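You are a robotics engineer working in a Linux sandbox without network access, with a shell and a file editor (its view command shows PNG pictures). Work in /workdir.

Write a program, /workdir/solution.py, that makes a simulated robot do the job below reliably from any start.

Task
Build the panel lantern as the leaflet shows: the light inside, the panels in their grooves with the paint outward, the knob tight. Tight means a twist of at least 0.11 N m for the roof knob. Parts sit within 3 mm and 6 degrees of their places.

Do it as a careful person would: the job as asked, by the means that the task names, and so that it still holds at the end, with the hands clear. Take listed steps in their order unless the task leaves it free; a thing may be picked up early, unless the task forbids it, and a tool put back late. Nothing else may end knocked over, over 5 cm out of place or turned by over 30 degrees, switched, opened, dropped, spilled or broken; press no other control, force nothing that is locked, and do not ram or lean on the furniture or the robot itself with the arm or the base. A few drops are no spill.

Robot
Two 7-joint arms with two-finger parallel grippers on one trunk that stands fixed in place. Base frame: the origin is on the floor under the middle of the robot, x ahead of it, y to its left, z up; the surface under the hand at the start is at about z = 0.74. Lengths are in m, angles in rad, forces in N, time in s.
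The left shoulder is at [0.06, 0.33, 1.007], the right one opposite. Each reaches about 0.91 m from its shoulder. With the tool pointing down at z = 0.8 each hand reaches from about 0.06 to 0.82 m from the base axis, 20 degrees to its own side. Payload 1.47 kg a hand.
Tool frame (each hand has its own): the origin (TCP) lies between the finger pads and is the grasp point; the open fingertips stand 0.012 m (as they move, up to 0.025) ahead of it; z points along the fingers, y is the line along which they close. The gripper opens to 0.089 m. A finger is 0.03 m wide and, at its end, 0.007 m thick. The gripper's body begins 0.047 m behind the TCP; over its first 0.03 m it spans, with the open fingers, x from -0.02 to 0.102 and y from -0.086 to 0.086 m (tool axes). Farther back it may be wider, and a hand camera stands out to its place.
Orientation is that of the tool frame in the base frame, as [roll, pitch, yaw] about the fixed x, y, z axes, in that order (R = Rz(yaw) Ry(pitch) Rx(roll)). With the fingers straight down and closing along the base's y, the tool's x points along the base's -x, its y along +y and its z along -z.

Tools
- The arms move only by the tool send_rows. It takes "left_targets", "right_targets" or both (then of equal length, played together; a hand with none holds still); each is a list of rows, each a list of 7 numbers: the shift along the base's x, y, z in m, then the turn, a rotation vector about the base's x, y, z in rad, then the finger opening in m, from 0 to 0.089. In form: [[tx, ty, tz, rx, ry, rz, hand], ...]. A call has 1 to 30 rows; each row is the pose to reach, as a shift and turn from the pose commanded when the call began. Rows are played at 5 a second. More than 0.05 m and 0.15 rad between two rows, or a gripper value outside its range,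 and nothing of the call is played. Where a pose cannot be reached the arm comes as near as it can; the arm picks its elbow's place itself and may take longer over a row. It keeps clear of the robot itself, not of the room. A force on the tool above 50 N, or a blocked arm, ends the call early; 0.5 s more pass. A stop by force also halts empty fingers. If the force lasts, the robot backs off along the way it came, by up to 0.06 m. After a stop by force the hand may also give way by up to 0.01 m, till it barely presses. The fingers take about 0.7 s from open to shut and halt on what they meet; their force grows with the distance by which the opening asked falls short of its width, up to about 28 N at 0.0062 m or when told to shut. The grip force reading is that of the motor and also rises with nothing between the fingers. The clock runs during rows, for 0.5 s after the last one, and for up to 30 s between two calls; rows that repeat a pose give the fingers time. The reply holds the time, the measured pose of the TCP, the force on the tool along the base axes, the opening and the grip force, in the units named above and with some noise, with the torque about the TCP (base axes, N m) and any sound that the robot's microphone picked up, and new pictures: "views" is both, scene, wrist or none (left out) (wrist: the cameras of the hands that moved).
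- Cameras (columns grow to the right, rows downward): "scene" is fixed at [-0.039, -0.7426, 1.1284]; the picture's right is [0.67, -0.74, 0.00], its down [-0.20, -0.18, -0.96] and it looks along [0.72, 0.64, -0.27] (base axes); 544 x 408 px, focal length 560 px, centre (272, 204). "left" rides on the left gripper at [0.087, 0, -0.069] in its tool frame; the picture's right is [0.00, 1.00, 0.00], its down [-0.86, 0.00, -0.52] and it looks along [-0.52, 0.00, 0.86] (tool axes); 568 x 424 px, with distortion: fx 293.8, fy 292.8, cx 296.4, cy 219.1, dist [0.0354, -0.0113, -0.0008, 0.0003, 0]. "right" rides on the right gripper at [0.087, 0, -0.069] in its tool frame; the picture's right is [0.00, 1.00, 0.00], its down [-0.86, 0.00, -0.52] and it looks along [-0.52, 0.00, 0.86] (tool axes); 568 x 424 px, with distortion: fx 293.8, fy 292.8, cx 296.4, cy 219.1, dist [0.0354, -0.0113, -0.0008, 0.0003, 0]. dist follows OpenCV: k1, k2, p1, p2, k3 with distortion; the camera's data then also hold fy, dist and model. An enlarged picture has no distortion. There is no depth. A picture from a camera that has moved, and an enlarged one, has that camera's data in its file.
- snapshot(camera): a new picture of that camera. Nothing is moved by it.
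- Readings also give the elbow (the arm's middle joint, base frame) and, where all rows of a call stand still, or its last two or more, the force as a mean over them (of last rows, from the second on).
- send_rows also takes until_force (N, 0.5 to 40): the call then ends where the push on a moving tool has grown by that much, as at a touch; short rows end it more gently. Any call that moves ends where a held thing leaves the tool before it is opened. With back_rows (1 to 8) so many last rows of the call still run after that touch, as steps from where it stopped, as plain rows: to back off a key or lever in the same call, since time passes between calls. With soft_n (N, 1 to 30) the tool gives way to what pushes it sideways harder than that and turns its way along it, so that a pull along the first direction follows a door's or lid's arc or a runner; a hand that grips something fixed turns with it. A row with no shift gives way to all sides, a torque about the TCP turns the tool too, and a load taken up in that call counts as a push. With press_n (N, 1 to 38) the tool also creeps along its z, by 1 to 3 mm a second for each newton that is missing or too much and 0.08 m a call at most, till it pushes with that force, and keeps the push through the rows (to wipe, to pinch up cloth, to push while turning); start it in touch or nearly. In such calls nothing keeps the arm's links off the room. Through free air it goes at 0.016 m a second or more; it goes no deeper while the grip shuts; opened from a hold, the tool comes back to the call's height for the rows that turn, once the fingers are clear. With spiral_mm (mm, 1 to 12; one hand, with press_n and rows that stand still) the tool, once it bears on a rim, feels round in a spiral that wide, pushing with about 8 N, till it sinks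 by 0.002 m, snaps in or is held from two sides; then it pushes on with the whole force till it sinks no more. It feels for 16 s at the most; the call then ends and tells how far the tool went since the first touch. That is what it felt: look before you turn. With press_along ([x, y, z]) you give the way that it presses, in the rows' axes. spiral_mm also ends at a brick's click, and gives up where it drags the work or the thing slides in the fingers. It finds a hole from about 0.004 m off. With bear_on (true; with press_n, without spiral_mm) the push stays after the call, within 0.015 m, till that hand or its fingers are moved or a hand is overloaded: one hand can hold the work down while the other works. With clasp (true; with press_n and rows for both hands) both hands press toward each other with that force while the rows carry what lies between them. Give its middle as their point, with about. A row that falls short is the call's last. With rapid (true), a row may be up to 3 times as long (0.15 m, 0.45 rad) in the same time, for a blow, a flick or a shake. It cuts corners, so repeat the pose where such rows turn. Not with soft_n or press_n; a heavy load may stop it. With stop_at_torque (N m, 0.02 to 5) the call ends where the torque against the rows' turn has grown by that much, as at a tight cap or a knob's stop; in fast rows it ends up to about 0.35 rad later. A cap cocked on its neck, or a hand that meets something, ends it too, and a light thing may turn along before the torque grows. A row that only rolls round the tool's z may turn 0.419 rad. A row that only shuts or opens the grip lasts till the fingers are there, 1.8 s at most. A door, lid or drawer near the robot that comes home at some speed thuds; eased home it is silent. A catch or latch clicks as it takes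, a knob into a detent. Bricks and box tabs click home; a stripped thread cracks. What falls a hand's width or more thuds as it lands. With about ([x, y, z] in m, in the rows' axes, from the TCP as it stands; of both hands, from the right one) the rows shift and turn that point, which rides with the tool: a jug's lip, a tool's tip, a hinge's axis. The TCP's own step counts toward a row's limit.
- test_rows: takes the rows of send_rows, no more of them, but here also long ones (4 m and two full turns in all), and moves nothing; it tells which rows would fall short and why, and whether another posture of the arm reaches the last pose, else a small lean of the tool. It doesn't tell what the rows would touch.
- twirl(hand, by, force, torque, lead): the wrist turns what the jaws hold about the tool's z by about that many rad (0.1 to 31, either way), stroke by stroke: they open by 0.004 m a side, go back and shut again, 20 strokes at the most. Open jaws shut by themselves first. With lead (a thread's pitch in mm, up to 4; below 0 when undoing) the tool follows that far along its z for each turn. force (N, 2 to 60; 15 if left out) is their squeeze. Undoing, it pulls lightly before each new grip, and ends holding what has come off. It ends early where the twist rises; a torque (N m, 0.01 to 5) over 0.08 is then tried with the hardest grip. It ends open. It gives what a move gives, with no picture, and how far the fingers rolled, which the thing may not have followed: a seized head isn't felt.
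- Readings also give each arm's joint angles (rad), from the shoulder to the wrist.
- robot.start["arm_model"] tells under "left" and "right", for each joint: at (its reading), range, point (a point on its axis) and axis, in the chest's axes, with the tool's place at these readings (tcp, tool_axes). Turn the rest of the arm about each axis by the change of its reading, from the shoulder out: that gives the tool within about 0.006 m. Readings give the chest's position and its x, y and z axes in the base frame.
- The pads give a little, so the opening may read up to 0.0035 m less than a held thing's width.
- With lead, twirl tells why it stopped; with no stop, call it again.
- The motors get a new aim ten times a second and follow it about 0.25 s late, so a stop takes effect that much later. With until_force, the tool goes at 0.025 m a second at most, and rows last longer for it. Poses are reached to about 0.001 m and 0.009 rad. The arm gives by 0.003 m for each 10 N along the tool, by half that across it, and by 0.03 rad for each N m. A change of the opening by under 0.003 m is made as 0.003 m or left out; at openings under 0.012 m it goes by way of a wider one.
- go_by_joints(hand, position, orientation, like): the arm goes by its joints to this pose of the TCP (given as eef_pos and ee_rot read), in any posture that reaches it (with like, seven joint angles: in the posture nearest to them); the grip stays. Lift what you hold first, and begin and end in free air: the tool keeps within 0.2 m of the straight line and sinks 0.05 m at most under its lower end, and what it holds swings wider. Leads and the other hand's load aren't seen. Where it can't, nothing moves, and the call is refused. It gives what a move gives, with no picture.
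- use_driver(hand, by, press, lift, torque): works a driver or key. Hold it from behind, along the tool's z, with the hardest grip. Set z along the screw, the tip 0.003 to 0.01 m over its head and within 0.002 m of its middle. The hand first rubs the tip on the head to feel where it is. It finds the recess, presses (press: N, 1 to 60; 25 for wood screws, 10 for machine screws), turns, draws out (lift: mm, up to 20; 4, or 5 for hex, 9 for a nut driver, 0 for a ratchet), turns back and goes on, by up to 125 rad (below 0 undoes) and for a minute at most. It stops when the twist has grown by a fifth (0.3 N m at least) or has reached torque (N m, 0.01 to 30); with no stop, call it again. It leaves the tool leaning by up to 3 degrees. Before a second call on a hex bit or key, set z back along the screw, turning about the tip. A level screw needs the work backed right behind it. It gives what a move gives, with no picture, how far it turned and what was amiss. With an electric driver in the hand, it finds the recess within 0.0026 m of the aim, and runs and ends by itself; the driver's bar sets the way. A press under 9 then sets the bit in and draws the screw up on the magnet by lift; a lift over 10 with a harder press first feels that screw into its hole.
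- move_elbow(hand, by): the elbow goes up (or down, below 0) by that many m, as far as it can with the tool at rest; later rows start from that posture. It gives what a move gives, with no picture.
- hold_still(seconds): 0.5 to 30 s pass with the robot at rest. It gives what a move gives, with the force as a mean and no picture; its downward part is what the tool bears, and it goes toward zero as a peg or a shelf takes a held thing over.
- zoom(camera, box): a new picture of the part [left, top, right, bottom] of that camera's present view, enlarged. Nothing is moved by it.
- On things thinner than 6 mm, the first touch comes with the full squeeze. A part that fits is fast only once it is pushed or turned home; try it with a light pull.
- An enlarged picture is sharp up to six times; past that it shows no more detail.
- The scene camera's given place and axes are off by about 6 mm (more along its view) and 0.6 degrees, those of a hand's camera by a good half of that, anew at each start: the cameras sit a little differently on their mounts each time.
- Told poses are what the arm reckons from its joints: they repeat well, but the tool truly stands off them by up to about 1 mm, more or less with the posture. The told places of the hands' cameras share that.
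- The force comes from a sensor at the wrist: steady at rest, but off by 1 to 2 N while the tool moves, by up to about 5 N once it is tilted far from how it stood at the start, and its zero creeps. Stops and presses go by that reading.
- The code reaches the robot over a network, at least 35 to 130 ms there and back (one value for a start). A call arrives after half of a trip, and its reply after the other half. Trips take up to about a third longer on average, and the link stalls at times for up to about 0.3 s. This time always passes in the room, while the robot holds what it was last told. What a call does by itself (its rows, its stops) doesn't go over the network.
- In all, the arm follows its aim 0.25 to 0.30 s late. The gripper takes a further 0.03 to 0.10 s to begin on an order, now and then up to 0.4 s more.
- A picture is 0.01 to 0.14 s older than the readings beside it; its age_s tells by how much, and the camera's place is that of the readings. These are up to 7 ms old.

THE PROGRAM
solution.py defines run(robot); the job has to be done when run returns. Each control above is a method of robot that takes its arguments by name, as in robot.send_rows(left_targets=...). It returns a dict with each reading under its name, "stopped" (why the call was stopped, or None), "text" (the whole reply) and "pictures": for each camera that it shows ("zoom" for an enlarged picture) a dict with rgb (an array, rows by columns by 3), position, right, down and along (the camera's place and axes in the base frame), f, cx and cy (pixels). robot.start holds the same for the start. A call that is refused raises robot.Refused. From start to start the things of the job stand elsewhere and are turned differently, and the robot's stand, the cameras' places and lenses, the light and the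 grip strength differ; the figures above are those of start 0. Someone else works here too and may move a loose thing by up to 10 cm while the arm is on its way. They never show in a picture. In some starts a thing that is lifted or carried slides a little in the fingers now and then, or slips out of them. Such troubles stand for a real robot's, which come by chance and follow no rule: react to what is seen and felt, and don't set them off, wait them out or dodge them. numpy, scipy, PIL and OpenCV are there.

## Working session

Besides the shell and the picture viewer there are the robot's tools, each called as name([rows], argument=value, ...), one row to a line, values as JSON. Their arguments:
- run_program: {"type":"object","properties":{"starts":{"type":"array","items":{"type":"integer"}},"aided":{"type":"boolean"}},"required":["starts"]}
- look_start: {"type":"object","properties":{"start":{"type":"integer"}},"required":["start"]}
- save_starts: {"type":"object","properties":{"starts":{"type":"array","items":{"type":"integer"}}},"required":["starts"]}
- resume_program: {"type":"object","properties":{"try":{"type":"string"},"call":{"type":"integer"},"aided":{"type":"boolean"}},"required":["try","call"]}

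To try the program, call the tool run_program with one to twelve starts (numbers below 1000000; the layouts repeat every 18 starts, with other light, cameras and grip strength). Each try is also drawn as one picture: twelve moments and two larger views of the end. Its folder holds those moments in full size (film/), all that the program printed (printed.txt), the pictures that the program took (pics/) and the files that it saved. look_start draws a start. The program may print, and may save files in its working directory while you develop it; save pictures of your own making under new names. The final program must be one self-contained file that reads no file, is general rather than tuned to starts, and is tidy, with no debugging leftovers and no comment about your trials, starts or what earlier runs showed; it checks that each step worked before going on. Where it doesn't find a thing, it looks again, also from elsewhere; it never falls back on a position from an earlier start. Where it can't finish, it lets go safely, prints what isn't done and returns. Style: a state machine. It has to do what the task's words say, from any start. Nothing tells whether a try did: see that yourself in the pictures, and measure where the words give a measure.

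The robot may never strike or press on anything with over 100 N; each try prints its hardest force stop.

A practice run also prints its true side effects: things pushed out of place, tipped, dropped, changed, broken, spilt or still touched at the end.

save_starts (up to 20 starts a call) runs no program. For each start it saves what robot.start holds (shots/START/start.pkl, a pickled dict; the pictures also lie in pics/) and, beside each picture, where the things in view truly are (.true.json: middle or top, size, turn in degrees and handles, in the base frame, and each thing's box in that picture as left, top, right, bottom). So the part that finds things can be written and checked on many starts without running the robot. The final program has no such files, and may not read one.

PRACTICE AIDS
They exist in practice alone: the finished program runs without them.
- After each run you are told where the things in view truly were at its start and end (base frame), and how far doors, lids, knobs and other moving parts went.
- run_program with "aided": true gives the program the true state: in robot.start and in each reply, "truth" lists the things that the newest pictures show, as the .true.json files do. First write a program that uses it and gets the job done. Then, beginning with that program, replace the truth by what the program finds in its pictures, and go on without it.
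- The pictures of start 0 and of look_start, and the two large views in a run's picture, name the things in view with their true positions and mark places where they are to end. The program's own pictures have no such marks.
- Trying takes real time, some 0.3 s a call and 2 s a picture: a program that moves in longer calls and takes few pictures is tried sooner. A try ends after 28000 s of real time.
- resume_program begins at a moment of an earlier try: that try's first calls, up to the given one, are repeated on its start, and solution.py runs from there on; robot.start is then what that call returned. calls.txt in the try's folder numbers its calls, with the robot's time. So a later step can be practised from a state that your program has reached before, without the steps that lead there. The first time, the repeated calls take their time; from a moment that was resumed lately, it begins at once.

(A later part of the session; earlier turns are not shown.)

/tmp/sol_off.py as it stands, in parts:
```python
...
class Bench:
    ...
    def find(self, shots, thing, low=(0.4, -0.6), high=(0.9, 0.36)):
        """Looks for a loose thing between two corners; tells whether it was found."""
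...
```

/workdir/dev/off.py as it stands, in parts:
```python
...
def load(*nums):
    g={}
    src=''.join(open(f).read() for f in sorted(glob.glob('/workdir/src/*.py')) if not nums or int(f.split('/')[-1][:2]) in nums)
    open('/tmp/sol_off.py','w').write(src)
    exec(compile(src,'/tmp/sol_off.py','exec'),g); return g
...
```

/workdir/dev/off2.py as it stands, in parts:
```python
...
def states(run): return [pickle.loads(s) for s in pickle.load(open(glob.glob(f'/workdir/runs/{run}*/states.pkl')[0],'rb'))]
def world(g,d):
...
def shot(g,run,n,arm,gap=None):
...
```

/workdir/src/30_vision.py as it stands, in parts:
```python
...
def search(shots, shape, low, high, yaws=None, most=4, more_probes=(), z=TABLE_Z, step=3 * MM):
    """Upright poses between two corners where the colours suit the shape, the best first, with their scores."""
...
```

```bash
cd /workdir; cat src/30_vision.py; cat dev/off.py dev/off2.py dev/ed.py
```

```text
# ---------------------------------------------------------------- pictures

def camera_pose(picture):
    m = np.eye(4)
    m[:3] = np.array([picture[k] for k in ('right', 'down', 'along', 'position')]).T
    return squared_up(m)


def ramp(value, zero, one):
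    return np.clip((value - zero) / (one - zero), 0, 1)


def log_colours(rgb):
    """Per pixel: redness, blueness and brightness, as logarithms."""
    r, g, b = np.moveaxis(np.log(cv2.GaussianBlur(rgb, (0, 0), 0.8) + 3), 2, 0)
    return np.dstack([r - g, b - g, g])


Crossings = collections.namedtuple('Crossings', 'pixels across pixel_size offsets width slope peaks')


class Shot:
    """A picture of a hand's camera, free of distortion."""

    def __init__(self, picture, arm):
        self.arm, self.tool, self.gap = arm, arm.pose, arm.gap
        self.told = camera_pose(picture)
        self.focal = picture['f']
        self.centre = np.array([picture['cx'], picture['cy']]) - 0.5
        rgb = picture['rgb']
        if 'dist' in picture:
            lens, pinhole = (np.array([[self.focal, 0, self.centre[0]], [0, fy, self.centre[1]], [0, 0, 1]])
                             for fy in (picture['fy'], self.focal))
            rgb = cv2.undistort(rgb, lens, np.array(picture['dist']), None, pinhole)
        self.rgb = rgb.astype(np.float32)
        self.size = np.array(rgb.shape[1::-1])

    @property
    def eye(self):
        return self.told @ self.arm.mount

    def project(self, points):
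        local = carry(inverse(self.eye), points)
        return local[..., :2] / np.maximum(local[..., 2:], 1e-4) * self.focal + self.centre

    def inside(self, pixels, margin=2):
        return ((pixels > margin) & (pixels < self.size - 1 - margin)).all(-1)

    def sees(self, points, things, grow=1.2 * MM):
        """Which points lie in the picture, with neither the fingers nor the things before them."""
        eye, fingers = self.eye[:3, 3], finger_boxes(self.gap)
        seen = self.inside(self.project(points), 8) & ~hidden_by(points, eye, self.tool, fingers, 0 if 0.002 < self.gap < 0.01 else MM)
        for thing in things:
            seen &= ~hidden_by(points, eye, thing.pose, thing.shape.solids, grow)
        return seen

    @staticmethod
    def sample(image, pixels, how=cv2.INTER_LINEAR):
        return cv2.remap(image, pixels.astype(np.float32), None, how, borderMode=cv2.BORDER_REPLICATE)

    def table_colour(self):
        """The commonest colour where the table is."""
        pixels = self.project(grid(np.arange(0.5, 0.76, 0.005), np.arange(-0.45, 0.28, 0.005), TABLE_Z))
        colours = self.sample(log_colours(self.rgb), pixels)[self.inside(pixels)]
        return np.median(colours[colours[:, 0] <= np.median(colours[:, 0])], axis=0)

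    def colours(self):
        """How well each pixel agrees with each named colour, from 0 to 1."""
        red, blue, bright = np.moveaxis(log_colours(self.rgb) - self.arm.table_colour.astype(np.float32), 2, 0)
        warm, rosy = ramp(red, 0.1, 0.18), red + blue
        return {'table': ramp(red, 0.16, 0.1) * ramp(red, -0.16, -0.1) * ramp(bright, -1.7, -1.3),
                'wood': warm * ramp(rosy, 0.24, 0.17) * ramp(rosy, -0.3, -0.15) * ramp(bright, -1.5, -1.1),
                'brown': ramp(red, 0.18, 0.28) * ramp(rosy, 0.15, 0.22) * ramp(bright, -0.1, -0.35),
                'white': ramp(red, 0.05, 0.1) * ramp(red, 0.26, 0.2) * ramp(rosy, 0.1, 0.17) * ramp(bright, -0.9, -0.6),
                'gold': warm * ramp(rosy, -0.15, -0.4),
                'flame': ramp(red, 0.18, 0.26) * ramp(rosy, 0.15, 0.05)}

    def crossings(self, points, directions, reach):
        """Lines across the edges at the points: where they lie and how steeply the colour changes along them."""
        pixels = self.project(points)
        along = self.project(points + directions * 1e-4) - pixels
        along /= np.maximum(np.linalg.norm(along, axis=1, keepdims=True), 1e-9)
        across = along[:, ::-1] * (1, -1)
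        pixel_size = carry(inverse(self.eye), points)[:, 2] / self.focal
        width = np.clip(reach / pixel_size, 2, 60)[:, None]
        offsets = np.arange(-np.ceil(width.max()) - 4, np.ceil(width.max()) + 4.1, 0.5)
        line = pixels[:, None] + offsets[:, None] * across[:, None]
        profile = sum(self.sample(self.rgb, line + k * along[:, None], cv2.INTER_CUBIC) for k in range(-2, 3)) / 5
        slope = 2 * np.linalg.norm(gaussian_filter1d(profile, 2, axis=1, order=1), axis=2)
        peaks = (slope >= np.roll(slope, 1, 1)) & (slope > np.roll(slope, -1, 1)) & (slope > 2) & (np.abs(offsets) <= width)
        return Crossings(pixels, across, pixel_size, offsets, width, slope, peaks)

    def planes(self, pixels, across):
        """Normals, in the camera's frame, of the planes through the eye and lines in the picture."""
        return np.column_stack([across, -(across * (pixels - self.centre) / self.focal).sum(1)])

    def edge_planes(self, points, directions, reach):
        """Finds edges near the points: the planes through them and the eye, which were found, and the pixels' size."""
        pixels, across, pixel_size, offsets, width, slope, peaks = self.crossings(points, directions, reach)
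        merit = peaks * np.sqrt(slope) * np.exp(-0.7 * (offsets / width) ** 2)
        best, rows = np.clip(merit.argmax(1), 1, len(offsets) - 2), np.arange(len(points))
        before, at, after = (slope[rows, best + k] for k in (-1, 0, 1))
        shift = offsets[best] + 0.25 * np.clip((before - after) / np.minimum(before - 2 * at + after, -1e-6), -1, 1)
        normals = self.planes(pixels + shift[:, None] * across, across)
        return normals / np.linalg.norm(normals, axis=1, keepdims=True), merit.max(1) > 0, pixel_size


def grid(xs, ys, z):
    x, y = np.meshgrid(xs, ys, indexing='ij')
    return np.dstack([x, y, np.full_like(x, z)])


def visible_edges(shot, shape, m, things):
    """Points and directions, in the shape's frame, of the edges that the shot shows."""
    eye = carry(inverse(m), shot.eye[:3, 3])
    sight = eye - shape.edges[:, 0]
    sight /= np.linalg.norm(sight, axis=1, keepdims=True)
    facing = (shape.edges[:, 2:] * sight[:, None]).sum(2)
    grazed = (facing.min(1) > 0) & (shape.rounded | (facing.min(1) < 0.07))
    end_on = np.abs((shape.edges[:, 1] * sight).sum(1)) > 0.995
    edges = list(shape.edges[(facing.max(1) > 0.07) & ~grazed & ~end_on, :2])
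    for radius, low, high in shape.drums:
        if np.hypot(*eye[:2]) > 2 * radius:
            for side in (1, -1):
                angle = np.arctan2(eye[1], eye[0]) + side * np.arccos(radius / np.hypot(*eye[:2]))
                edges += [((radius * np.cos(angle), radius * np.sin(angle), z), UP) for z in np.linspace(low, high, 5)]
    points, directions = np.array(edges).reshape(-1, 2, 3).transpose(1, 0, 2)
    seen = shot.sees(carry(m, points), things) & ~hidden_by(points, eye, np.eye(4), shape.solids, -1.2 * MM)
    return points[seen], directions[seen]


Fit = collections.namedtuple('Fit', 'pose share count')
ON_TABLE = freedom(10, 10, 1, 0, 0, 10)


def scan(shots, shape, guess, slack, things, reach, about):
    """Of very many steps within reach, the one that lays most of the shape's edges on edges of the pictures."""
    tables, lever = [], np.zeros(6)
    for shot in shots:
        points, directions = visible_edges(shot, shape, guess, things)
        if len(points):
            lines = shot.crossings(carry(guess, points), directions @ guess[:3, :3].T, 1.5 * reach)
            own = shot.planes(lines.pixels, lines.across) @ (inverse(shot.eye) @ guess @ about)[:3, :3]
            slopes = np.hstack([own, np.cross(carry(inverse(about), points), own)])
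            blur = max(2.0, 0.8 * MM / np.median(lines.pixel_size))
            merit = 2.5 * blur * gaussian_filter1d(lines.peaks * np.sqrt(np.minimum(lines.slope / 10, 1)), blur, axis=1)
            tables.append((2 * slopes / lines.pixel_size[:, None], np.minimum(merit, 1)))
            lever = np.maximum(lever, np.abs(slopes).max(0))
    dice, best = np.random.default_rng(0), np.zeros((1, 6))
    spread = np.minimum(1, 0.6 * reach / np.maximum(lever * slack, 1e-9)) * (slack > 0)
    for narrow in (1, 0.4, 0.15) if tables else ():
        trials = np.vstack([best, dice.choice(best, 1000) + dice.normal(size=(1000, 6)) * spread * narrow])
        hits = [merit[np.arange(len(merit)), np.clip(np.rint(trials * slack @ slopes.T + merit.shape[1] // 2),
                                                     0, merit.shape[1] - 1).astype(int)] for slopes, merit in tables]
        best = trials[np.argsort(0.008 * (trials ** 2).sum(1) - np.hstack(hits).mean(1))[:12]]
    return best[0]


def fit(shots, shape, guess, slack=ON_TABLE, things=(), reach=3 * MM, about=np.eye(4), mount_slack=None):
    """Moves a shape until its edges lie on those of the pictures; with mount_slack the camera's mount too.

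    The slack counts along and round the axes of `about`, a pose in the shape's frame.
    The result tells which share of how many edge samples lie on an edge.
    """
    slack = np.concatenate([slack, np.zeros(6) if mount_slack is None else mount_slack])
    if not shape.period and lean_of(guess) < 0.1:
        slack[5] = 0
        slack[2] *= slack[3] > 0
    arm, mount = shots[0].arm, shots[0].arm.mount
    change, m = np.zeros(12), guess
    if mount_slack is None:
        change[:6] = scan(shots, shape, guess, slack[:6], things, reach, about)
        m, reach = guess @ about @ pose(*(change * slack)[:6].reshape(2, 3)) @ inverse(about), 1.2 * MM
    reaches = [reach] + list(np.geomspace(reach, 0.7 * MM, 2 + int(np.log2(max(reach / MM, 1)) * 1.5))) + [0.7 * MM]
    for reach in reaches:
        found, count = [], 0
        for shot in shots:
            points, directions = visible_edges(shot, shape, m, things)
            count += len(points)
            if len(points):
                planes, ok, pixel = shot.edge_planes(carry(m, points), directions @ m[:3, :3].T, reach)
                found.append((shot, carry(inverse(about), points[ok]), planes[ok], pixel[ok]))
        if sum(len(points) for _, points, _, _ in found) < 6:
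            return Fit(guess, 0.0, count)
        pixel = np.concatenate([f[3] for f in found])
        scale = np.maximum(0.3 * reach, 0.4 * pixel)
        for _ in range(5):
            misses, slopes = [], []
            for shot, points, planes, _ in found:
                to_camera = inverse(shot.eye) @ m @ about
                seen, own = carry(to_camera, points), planes @ to_camera[:3, :3]
                misses.append((planes * seen).sum(1))
                slopes.append(np.hstack([own, np.cross(points, own), -planes, -np.cross(seen, planes)]))
            misses, slopes = np.concatenate(misses), np.concatenate(slopes) * slack
            weights = 1 / (4 * scale ** 2 + 4 * misses ** 2)
            change -= np.linalg.solve(slopes.T * weights @ slopes + np.eye(12), slopes.T * weights @ misses + change)
            step = change * slack
            m = guess @ about @ pose(step[:3], step[3:6]) @ inverse(about)
            if mount_slack is not None:
                arm.mount = mount @ pose(step[6:9], step[9:])
    close = np.abs(misses) < np.maximum((0.35 if shape.period else 0.6) * MM, 0.9 * pixel)
    return Fit(m, float(close.sum() / count), count)


def best_fit(shots, shape, guesses, *limits):
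    """Fits from one guess after the other till one is good; a later one has to be clearly better."""
    best = None
    for guess in guesses:
        result = fit(shots, shape, guess, *limits)
        if best is None or result.share * min(1, result.count / max(best.count, 1)) > best.share + 0.08:
            best = result
        if best.share > (0.87 if shape in (PANEL, PANEL_END_ON) else 0.8):
            break
    return best


def grooves_ahead(shot, m):
    """A post's pose, turned by quarters until its grooves are those that the shot shows from above."""
    steps = []
    for k in range(4):
        walls = grid(np.arange(6, 9.1, 0.5), [-3.5, -1.5, 1.5, 3.5], 104) * MM
        colours = np.log(shot.sample(shot.rgb, shot.project(carry(m @ upright(0, 0, 0, k * QUARTER), walls))) + 5)
        steps.append(np.abs(colours[:, ::2] - colours[:, 1::2]).mean())
    k = max(range(4), key=lambda k: min(steps[k], steps[(k + 1) % 4]))
    if min(steps[k], steps[(k + 1) % 4]) < 1.6 * max(steps[k - 1], steps[k - 2]):
        raise Trouble('the grooves of a post are not seen')
    return m @ upright(0, 0, 0, k * QUARTER)


def paint_ahead(shot, m, things):
    """A panel's pose, turned round if need be so that its paint is where the shot shows it."""
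    eye = carry(inverse(m), shot.eye[:3, 3])
    face = carry(m, [(x * side * MM, 2 * MM * np.sign(eye[1]), z * MM)
                     for x in range(20, 33, 2) for side in (1, -1) for z in range(24, 72, 2)])
    face = face[shot.sees(face, things)]
    bare = shot.sample(shot.colours['wood'], shot.project(face)[None]).mean() if len(face) > 40 else 0.5
    if abs(eye[1]) < 0.04 or 0.4 < bare < 0.7:
        raise Trouble('the paint of a panel is not seen')
    return m if (bare < 0.5) == (eye[1] < 0) else m @ upright(0, 0, 0, np.pi)


def search(shots, shape, low, high, yaws=None, most=4, more_probes=(), z=TABLE_Z, step=3 * MM):
    """Upright poses between two corners where the colours suit the shape, the best first, with their scores."""
    if yaws is None:
        yaws = np.arange(0, shape.period, 4 * DEG) if shape.period else [0.0]
    probes = shape.probes + list(more_probes)
    pad = int(max(np.hypot(*point[:2]) for _, point in probes) / step) + 2
    xs, ys = (a + step * np.arange(-pad, round((b - a) / step) + 1 + pad) for a, b in zip(low, high))
    maps = {}
    for colour, level in {(colour, point[2]) for colour, point in probes}:
        total = weight = 0
        for shot in shots:
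            pixels = shot.project(grid(xs, ys, z + level))
            seen = shot.inside(pixels)
            total, weight = total + shot.sample(shot.colours[colour], pixels) * seen, weight + seen
        maps[colour, level] = ((total + 0.003) / (weight + 0.01)).astype(np.float32)
    scores = np.zeros((len(yaws), len(xs) - 2 * pad, len(ys) - 2 * pad), np.float32)
    for score, yaw in zip(scores, yaws):
        sums, counts, turn = [0, 0], [0, 0], upright(0, 0, 0, yaw)
        for colour, point in probes:
            i, j = pad + np.round(carry(turn, point)[:2] / step).astype(int)
            around = colour == 'table'
            sums[around] = sums[around] + maps[colour, point[2]][i:i + score.shape[0], j:j + score.shape[1]]
            counts[around] += 1
        score[:] = sums[0] / counts[0] * (0.4 + 0.6 * sums[1] / counts[1] if counts[1] else 1)
    scores = gaussian_filter1d(gaussian_filter1d(scores, 0.7, axis=1), 0.7, axis=2)
    out, apart = [], int(0.5 * shape.radius / step) + 1
    for _ in range(most):
        k, i, j = np.unravel_index(scores.argmax(), scores.shape)
        out.append((upright(xs[i + pad], ys[j + pad], z, yaws[k]), float(scores[k, i, j])))
        scores[:, max(i - apart, 0):i + apart + 1, max(j - apart, 0):j + apart + 1] = 0
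    return out
import sys,pickle,glob,time,numpy as np,cv2
sys.path[:0]=['/workdir','/workdir/dev']
from mont import mont
def load(*nums):
    g={}
    src=''.join(open(f).read() for f in sorted(glob.glob('/workdir/src/*.py')) if not nums or int(f.split('/')[-1][:2]) in nums)
    open('/tmp/sol_off.py','w').write(src)
    exec(compile(src,'/tmp/sol_off.py','exec'),g); return g
class FakeArm:
    def __init__(s,tool,gap=0.089): s.pose=tool; s.gap=gap; s.mount=np.eye(4); s.table_colour=None
NAMES={'base':'lantern base','roof':'lantern roof','post block':'post block','panel block':'slotted block','light':'battery tea light','knob':'roof knob','post':'grooved post','panel':'poured panel'}
def draw(g,shot,items,k=2,things=()):
    im=cv2.resize(shot.rgb[...,::-1].astype(np.uint8),None,fx=k,fy=k,interpolation=cv2.INTER_CUBIC)
    for shape,m in items:
        if len(shape.edges): pts=g['visible_edges'](shot,shape,m,things)[0]
        else: pts=np.array([p for c,p in shape.probes])
        for p in shot.project(g['carry'](m,pts)): cv2.circle(im,tuple(np.round(((p+.5)*k-.5)*16).astype(int).tolist()),18,(0,0,255),-1,cv2.LINE_AA,4)
    return im
from off import *
import json
def states(run): return [pickle.loads(s) for s in pickle.load(open(glob.glob(f'/workdir/runs/{run}*/states.pkl')[0],'rb'))]
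def world(g,d):
    b=g['Bench'](); arms=[]
    for v in d['arms']:
        a=FakeArm(v['aim']); vars(a).update(v); arms.append(a)
    T=b.all+arms; b.lost=set(); b.table=d['table']
    for t,(c,l,lost) in zip(b.all,d['things']):
        t.carrier,t.local=(None if c is None else T[c]),l
        if lost: b.lost.add(t)
    for t,s in zip(b.all,d.get('seats',[])): t.seat=s
    b.fallen={T[i] for i in d.get('fallen',[])}
    return b,arms
def shot(g,run,n,arm,gap=None):
    R=glob.glob(f'/workdir/runs/{run}*')[0]
    calls=[int(l.split()[0]) for l in open(R+'/calls.txt') if l.split()[-1] in('zoom','snapshot')]
    files=sorted(glob.glob(R+'/pics/*.png'),key=lambda f:int(f.split('/')[-1].split('_')[0]))
    f=files[calls.index(n)-len(calls)]
    p=json.load(open(f[:-3]+'json')); p['rgb']=cv2.imread(f)[...,::-1].copy()
    arm.pose=g['camera_pose'](p)@g['inverse'](arm.camera); arm.gap=arm.opening if gap is None else gap
    return g['Shot'](p,arm)
def sub(f,a,b):
    f='/workdir/'+f; s=open(f).read(); assert s.count(a)==1,(f,a[:80],s.count(a)); open(f,'w').write(s.replace(a,b))
def cut(f,a,z,b):
    """replace from a up to (not including) z"""
    f='/workdir/'+f; s=open(f).read(); assert s.count(a)==1,(f,a[:80],s.count(a)); i=s.index(a); j=s.index(z,i+1) if z else len(s); open(f,'w').write(s[:i]+b+s[j:])
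G,S,V,A,B,P,J,D='src/10_geometry.py','src/20_shapes.py','src/30_vision.py','src/40_arm.py','src/50_bench.py','src/60_plan.py','src/70_job.py','dev/debug.py'
```

```bash
cd /workdir; sed -n '/^HAND_BOXES/,$p' src/10_geometry.py; grep -n "^def \|^[A-Z_]* = " src/10_geometry.py | cut -c1-110
```

```text
HAND_BOXES = boxes((-30, 30, -52, 52, -160, -47), (-56, -30, -20, 20, -118, -72),
                   (66, 104, -22, 22, -102, -58), (30, 80, -8, 8, -125, -82), (-45, 45, -45, 45, -290, -160))
HAND_SKIN = skin(HAND_BOXES, 12 * MM)


@functools.cache
def hand_skin(gap):
    return np.concatenate([skin(finger_boxes(gap)), HAND_SKIN])

22:MM = 0.001
23:DEG = np.pi / 180
24:QUARTER = np.pi / 2
25:TABLE_Z = 0.74
26:UP = np.array([0.0, 0.0, 1.0])
27:CORNERS = ((1, 1), (-1, 1), (-1, -1), (1, -1))
36:def pose(place=(0, 0, 0), turn=(0, 0, 0)):
44:def upright(x, y, z, yaw=0.0):
48:def inverse(m):
55:def squared_up(m):
60:def carry(m, points):
65:def shifted(m, by):
71:def turn_between(a, b):
75:def yaw_of(m):
79:def lean_of(m):
83:def wrap(angle, period=2 * np.pi):
87:def freedom(x, y, z, roll, pitch, yaw):
92:def length(v):
96:FINGERS_DOWN = np.diag([1.0, -1.0, -1.0])
99:def tool_pose(place, heading, tilt=0.0, roll=0.0):
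106:def is_level(m):
111:def way_back(m):
117:def tool_angles(m):
124:def boxes(*spans):
129:def round_boxes(radius, z0, z1):
135:def skin(solids, step=8 * MM):
145:def distance_to(points, frame, solids):
152:def hidden_by(points, eye, frame, solids, grow):
163:def tip_ahead(gap):
168:def finger_boxes(gap):
180:HAND_BOXES = boxes((-30, 30, -52, 52, -160, -47), (-56, -30, -20, 20, -118, -72),
182:HAND_SKIN = skin(HAND_BOXES, 12 * MM)
186:def hand_skin(gap):
```

```bash
cd /workdir; sed -n '99,179p' src/10_geometry.py; cat > dev/t8.py <<'E'
from off2 import *
g=load(); S=states('027_start8'); d=[s for s in S if s['state']=='SURVEY' and s['call']==459][0]
b,arms=world(g,d)
sh=[shot(g,'027_start8',461,arms[1]),shot(g,'027_start8',463,arms[0])]
b.lost.add(b.base)
riders=[t for t in b.all if t.carrier is b.base]
probes=[(c,np.round(g['carry'](t.local,p),3)) for t in riders for c,p in t.shape.probes]
for m,sc in g['search'](sh,g['BASE'],(0.4,-0.6),(0.9,0.36),most=5,more_probes=probes): print(m[:2,3].round(3),np.degrees(g['yaw_of'](m)).round(),round(sc,2))
E
cd dev; python3 t8.py; cd ..; grep -h " send " runs/027_start{0,6,7,9}/log.txt | python3 -c "
import sys,re,numpy as np,collections
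D=collections.defaultdict(list)
for l in sys.stdin:
    m=re.search(r'send (.) .*q7 (\S+)/(\S+)',l); D[m[1]].append((float(m[2]),float(m[3])))
for k,v in D.items():
    v=np.array(v); print(k,[np.percentile(np.abs(v[:,0]-s*v[:,1]),[50,90,99]).round(2) for s in (1,-1)])
"
```

```text
def tool_pose(place, heading, tilt=0.0, roll=0.0):
    """Fingers down, the camera toward `heading`; `tilt` swings the fingers to the camera's side."""
    m = pose(place)
    m[:3, :3] = Rotation.from_euler('ZXY', [heading, roll, -tilt]).as_matrix() @ FINGERS_DOWN
    return m


def is_level(m):
    """Whether the fingers point so little downward that the wrist has to bend up."""
    return m[2, 2] > -0.45


def way_back(m):
    """The steepest way up along which the fingers slide off what lies between them."""
    way = UP - m[2, 1] * m[:3, 1]
    return way / length(way)


def tool_angles(m):
    heading, roll, pitch = Rotation.from_matrix(m[:3, :3] @ FINGERS_DOWN).as_euler('ZXY')
    return np.array([heading, -pitch, roll])


# ---------------------------------------------------------------- solids

def boxes(*spans):
    """Boxes as [low corner, high corner], from spans (x0, x1, y0, y1, z0, z1) in mm."""
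    return np.sort(np.array(spans, float).reshape(-1, 3, 2), axis=2).transpose(0, 2, 1) * MM


def round_boxes(radius, z0, z1):
    """Spans of three boxes that together come close to an upright cylinder."""
    return [(-a * radius, a * radius, -b * radius, b * radius, z0, z1)
            for a, b in ((0.97, 0.35), (0.73, 0.73), (0.35, 0.97))]


def skin(solids, step=8 * MM):
    """Points all over the faces of some boxes."""
    out = []
    for low, high in solids:
        axes = [np.linspace(a, b, int(np.ceil((b - a) / step)) + 1) for a, b in zip(low, high)]
        grid = np.stack(np.meshgrid(*axes), -1).reshape(-1, 3)
        out.append(grid[(np.isclose(grid, low) | np.isclose(grid, high)).any(1)])
    return np.concatenate(out)


def distance_to(points, frame, solids):
    """How far each point is from the nearest of the boxes; below 0 inside."""
    local = carry(inverse(frame), points)[:, None]
    beyond = np.maximum(solids[:, 0] - local, local - solids[:, 1])
    return (np.linalg.norm(np.maximum(beyond, 0), axis=2) + np.minimum(beyond.max(2), 0)).min(1)


def hidden_by(points, eye, frame, solids, grow):
    """Which points the boxes, grown on all sides, hide from the eye."""
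    back = inverse(frame)
    start = carry(back, eye)
    way = carry(back, points) - start
    way = np.where(np.abs(way) < 1e-9, 1e-9, way)[:, None]
    a, b = (solids[:, 0] - grow - start) / way, (solids[:, 1] + grow - start) / way
    enter, leave = np.minimum(a, b).max(2), np.maximum(a, b).min(2)
    return ((enter < leave) & (enter < 1) & (leave > 0)).any(1)


def tip_ahead(gap):
    """How far the fingertips stand ahead of the TCP."""
    return 0.0247 - 0.0127 * (max(gap, 0) / 0.089) ** 2.6


def finger_boxes(gap):
    g, tip = gap / 2 / MM, tip_ahead(gap) / MM
    spans = []
    for s in (1, -1):
        spans += [(-15, 15, s * g, s * (g + 7), tip - 52, tip),
                  (-10, 10, s * g, s * (g + 15), tip - 50, tip - 12),
                  (-14, 14, s * g, s * (g + 22), tip - 60, tip - 42),
                  (-9, 9, s * g, s * (g + 38), tip - 72, tip - 52),
                  (-9, 9, s * g, s * (55 + 0.72 * g), tip - 100, tip - 61)]
    return boxes(*spans)


[ 0.607 -0.015] 12.0 0.28
[0.604 0.135] 88.0 0.28
[0.76  0.348] 84.0 0.28
[0.496 0.348] 4.0 0.28
[0.547 0.348] 4.0 0.28
l [array([0.2 , 0.4 , 1.89]), array([1.9, 3.4, 4.2])]
r [array([1.5, 3.4, 4.3]), array([0.2, 0.5, 0.8])]
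```

```bash
cd /workdir; cat > dev/t8.py <<'E'
from off2 import *
g=load()
for run in ('027_start8','027_start0','027_start1','027_start9'):
  S=states(run); seen=set()
  for d,nx in zip(S,S[1:]):
    if d['state']!='SURVEY' or nx['call']-d['call']!=4: continue
    b,arms=world(g,d); k=sum(t.seat is not None for t in b.all)
    if k<2 or k in seen: continue
    seen.add(k); sh=[]
    for n in (d['call']+2,d['call']+4):
        s=shot(g,run,n,arms[0])
        sh.append(s if s.told[1,3]>-0.05 else shot(g,run,n,arms[1]))
    p=b.base.pose; b.lost.add(b.base)
    riders=[t for t in b.all if t.carrier is b.base]
    probes=[(c,np.round(g['carry'](t.local,p),3)) for t in riders for c,p in t.shape.probes]
    print(run,k,p[:2,3].round(3),[(*m[:2,3].round(3).tolist(),round(sc,2)) for m,sc in g['search'](sh,g['BASE'],(0.4,-0.6),(0.9,0.36),most=3,more_probes=probes)])
    b.base.pose=g['shifted'](p@g['upright'](0,0,0,0.2),(0.03,0.02,0))
    print('   find',b.find(sh,b.base),(b.base.place-p[:3,3]).round(4),np.degrees(g['yaw_of'](b.base.pose)-g['yaw_of'](p)).round(1))
E
cd dev; python3 t8.py
```

```text
027_start8 10 [ 0.607 -0.015] [(0.607, -0.015, 0.28), (0.604, 0.135, 0.28), (0.76, 0.348, 0.28)]
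   find False [0.03 0.02 0.  ] 11.5
027_start0 3 [ 0.586 -0.027] [(0.589, -0.027, 0.59), (0.574, 0.324, 0.31), (0.523, 0.327, 0.29)]
   find True [ 0.0018 -0.0008 -0.0009] 0.0
027_start0 5 [ 0.586 -0.027] [(0.586, -0.027, 0.62), (0.589, 0.054, 0.32), (0.508, 0.345, 0.29)]
   find True [-0.0008 -0.0017 -0.0001] -0.3
027_start0 7 [ 0.586 -0.027] [(0.586, -0.027, 0.55), (0.586, 0.048, 0.33), (0.64, 0.348, 0.3)]
   find True [-0.0014  0.0006 -0.0007] 0.0
027_start9 10 [ 0.532 -0.009] [(0.532, -0.009, 0.28), (0.616, 0.15, 0.28), (0.538, 0.354, 0.27)]
   find False [0.03 0.02 0.  ] 11.5
```

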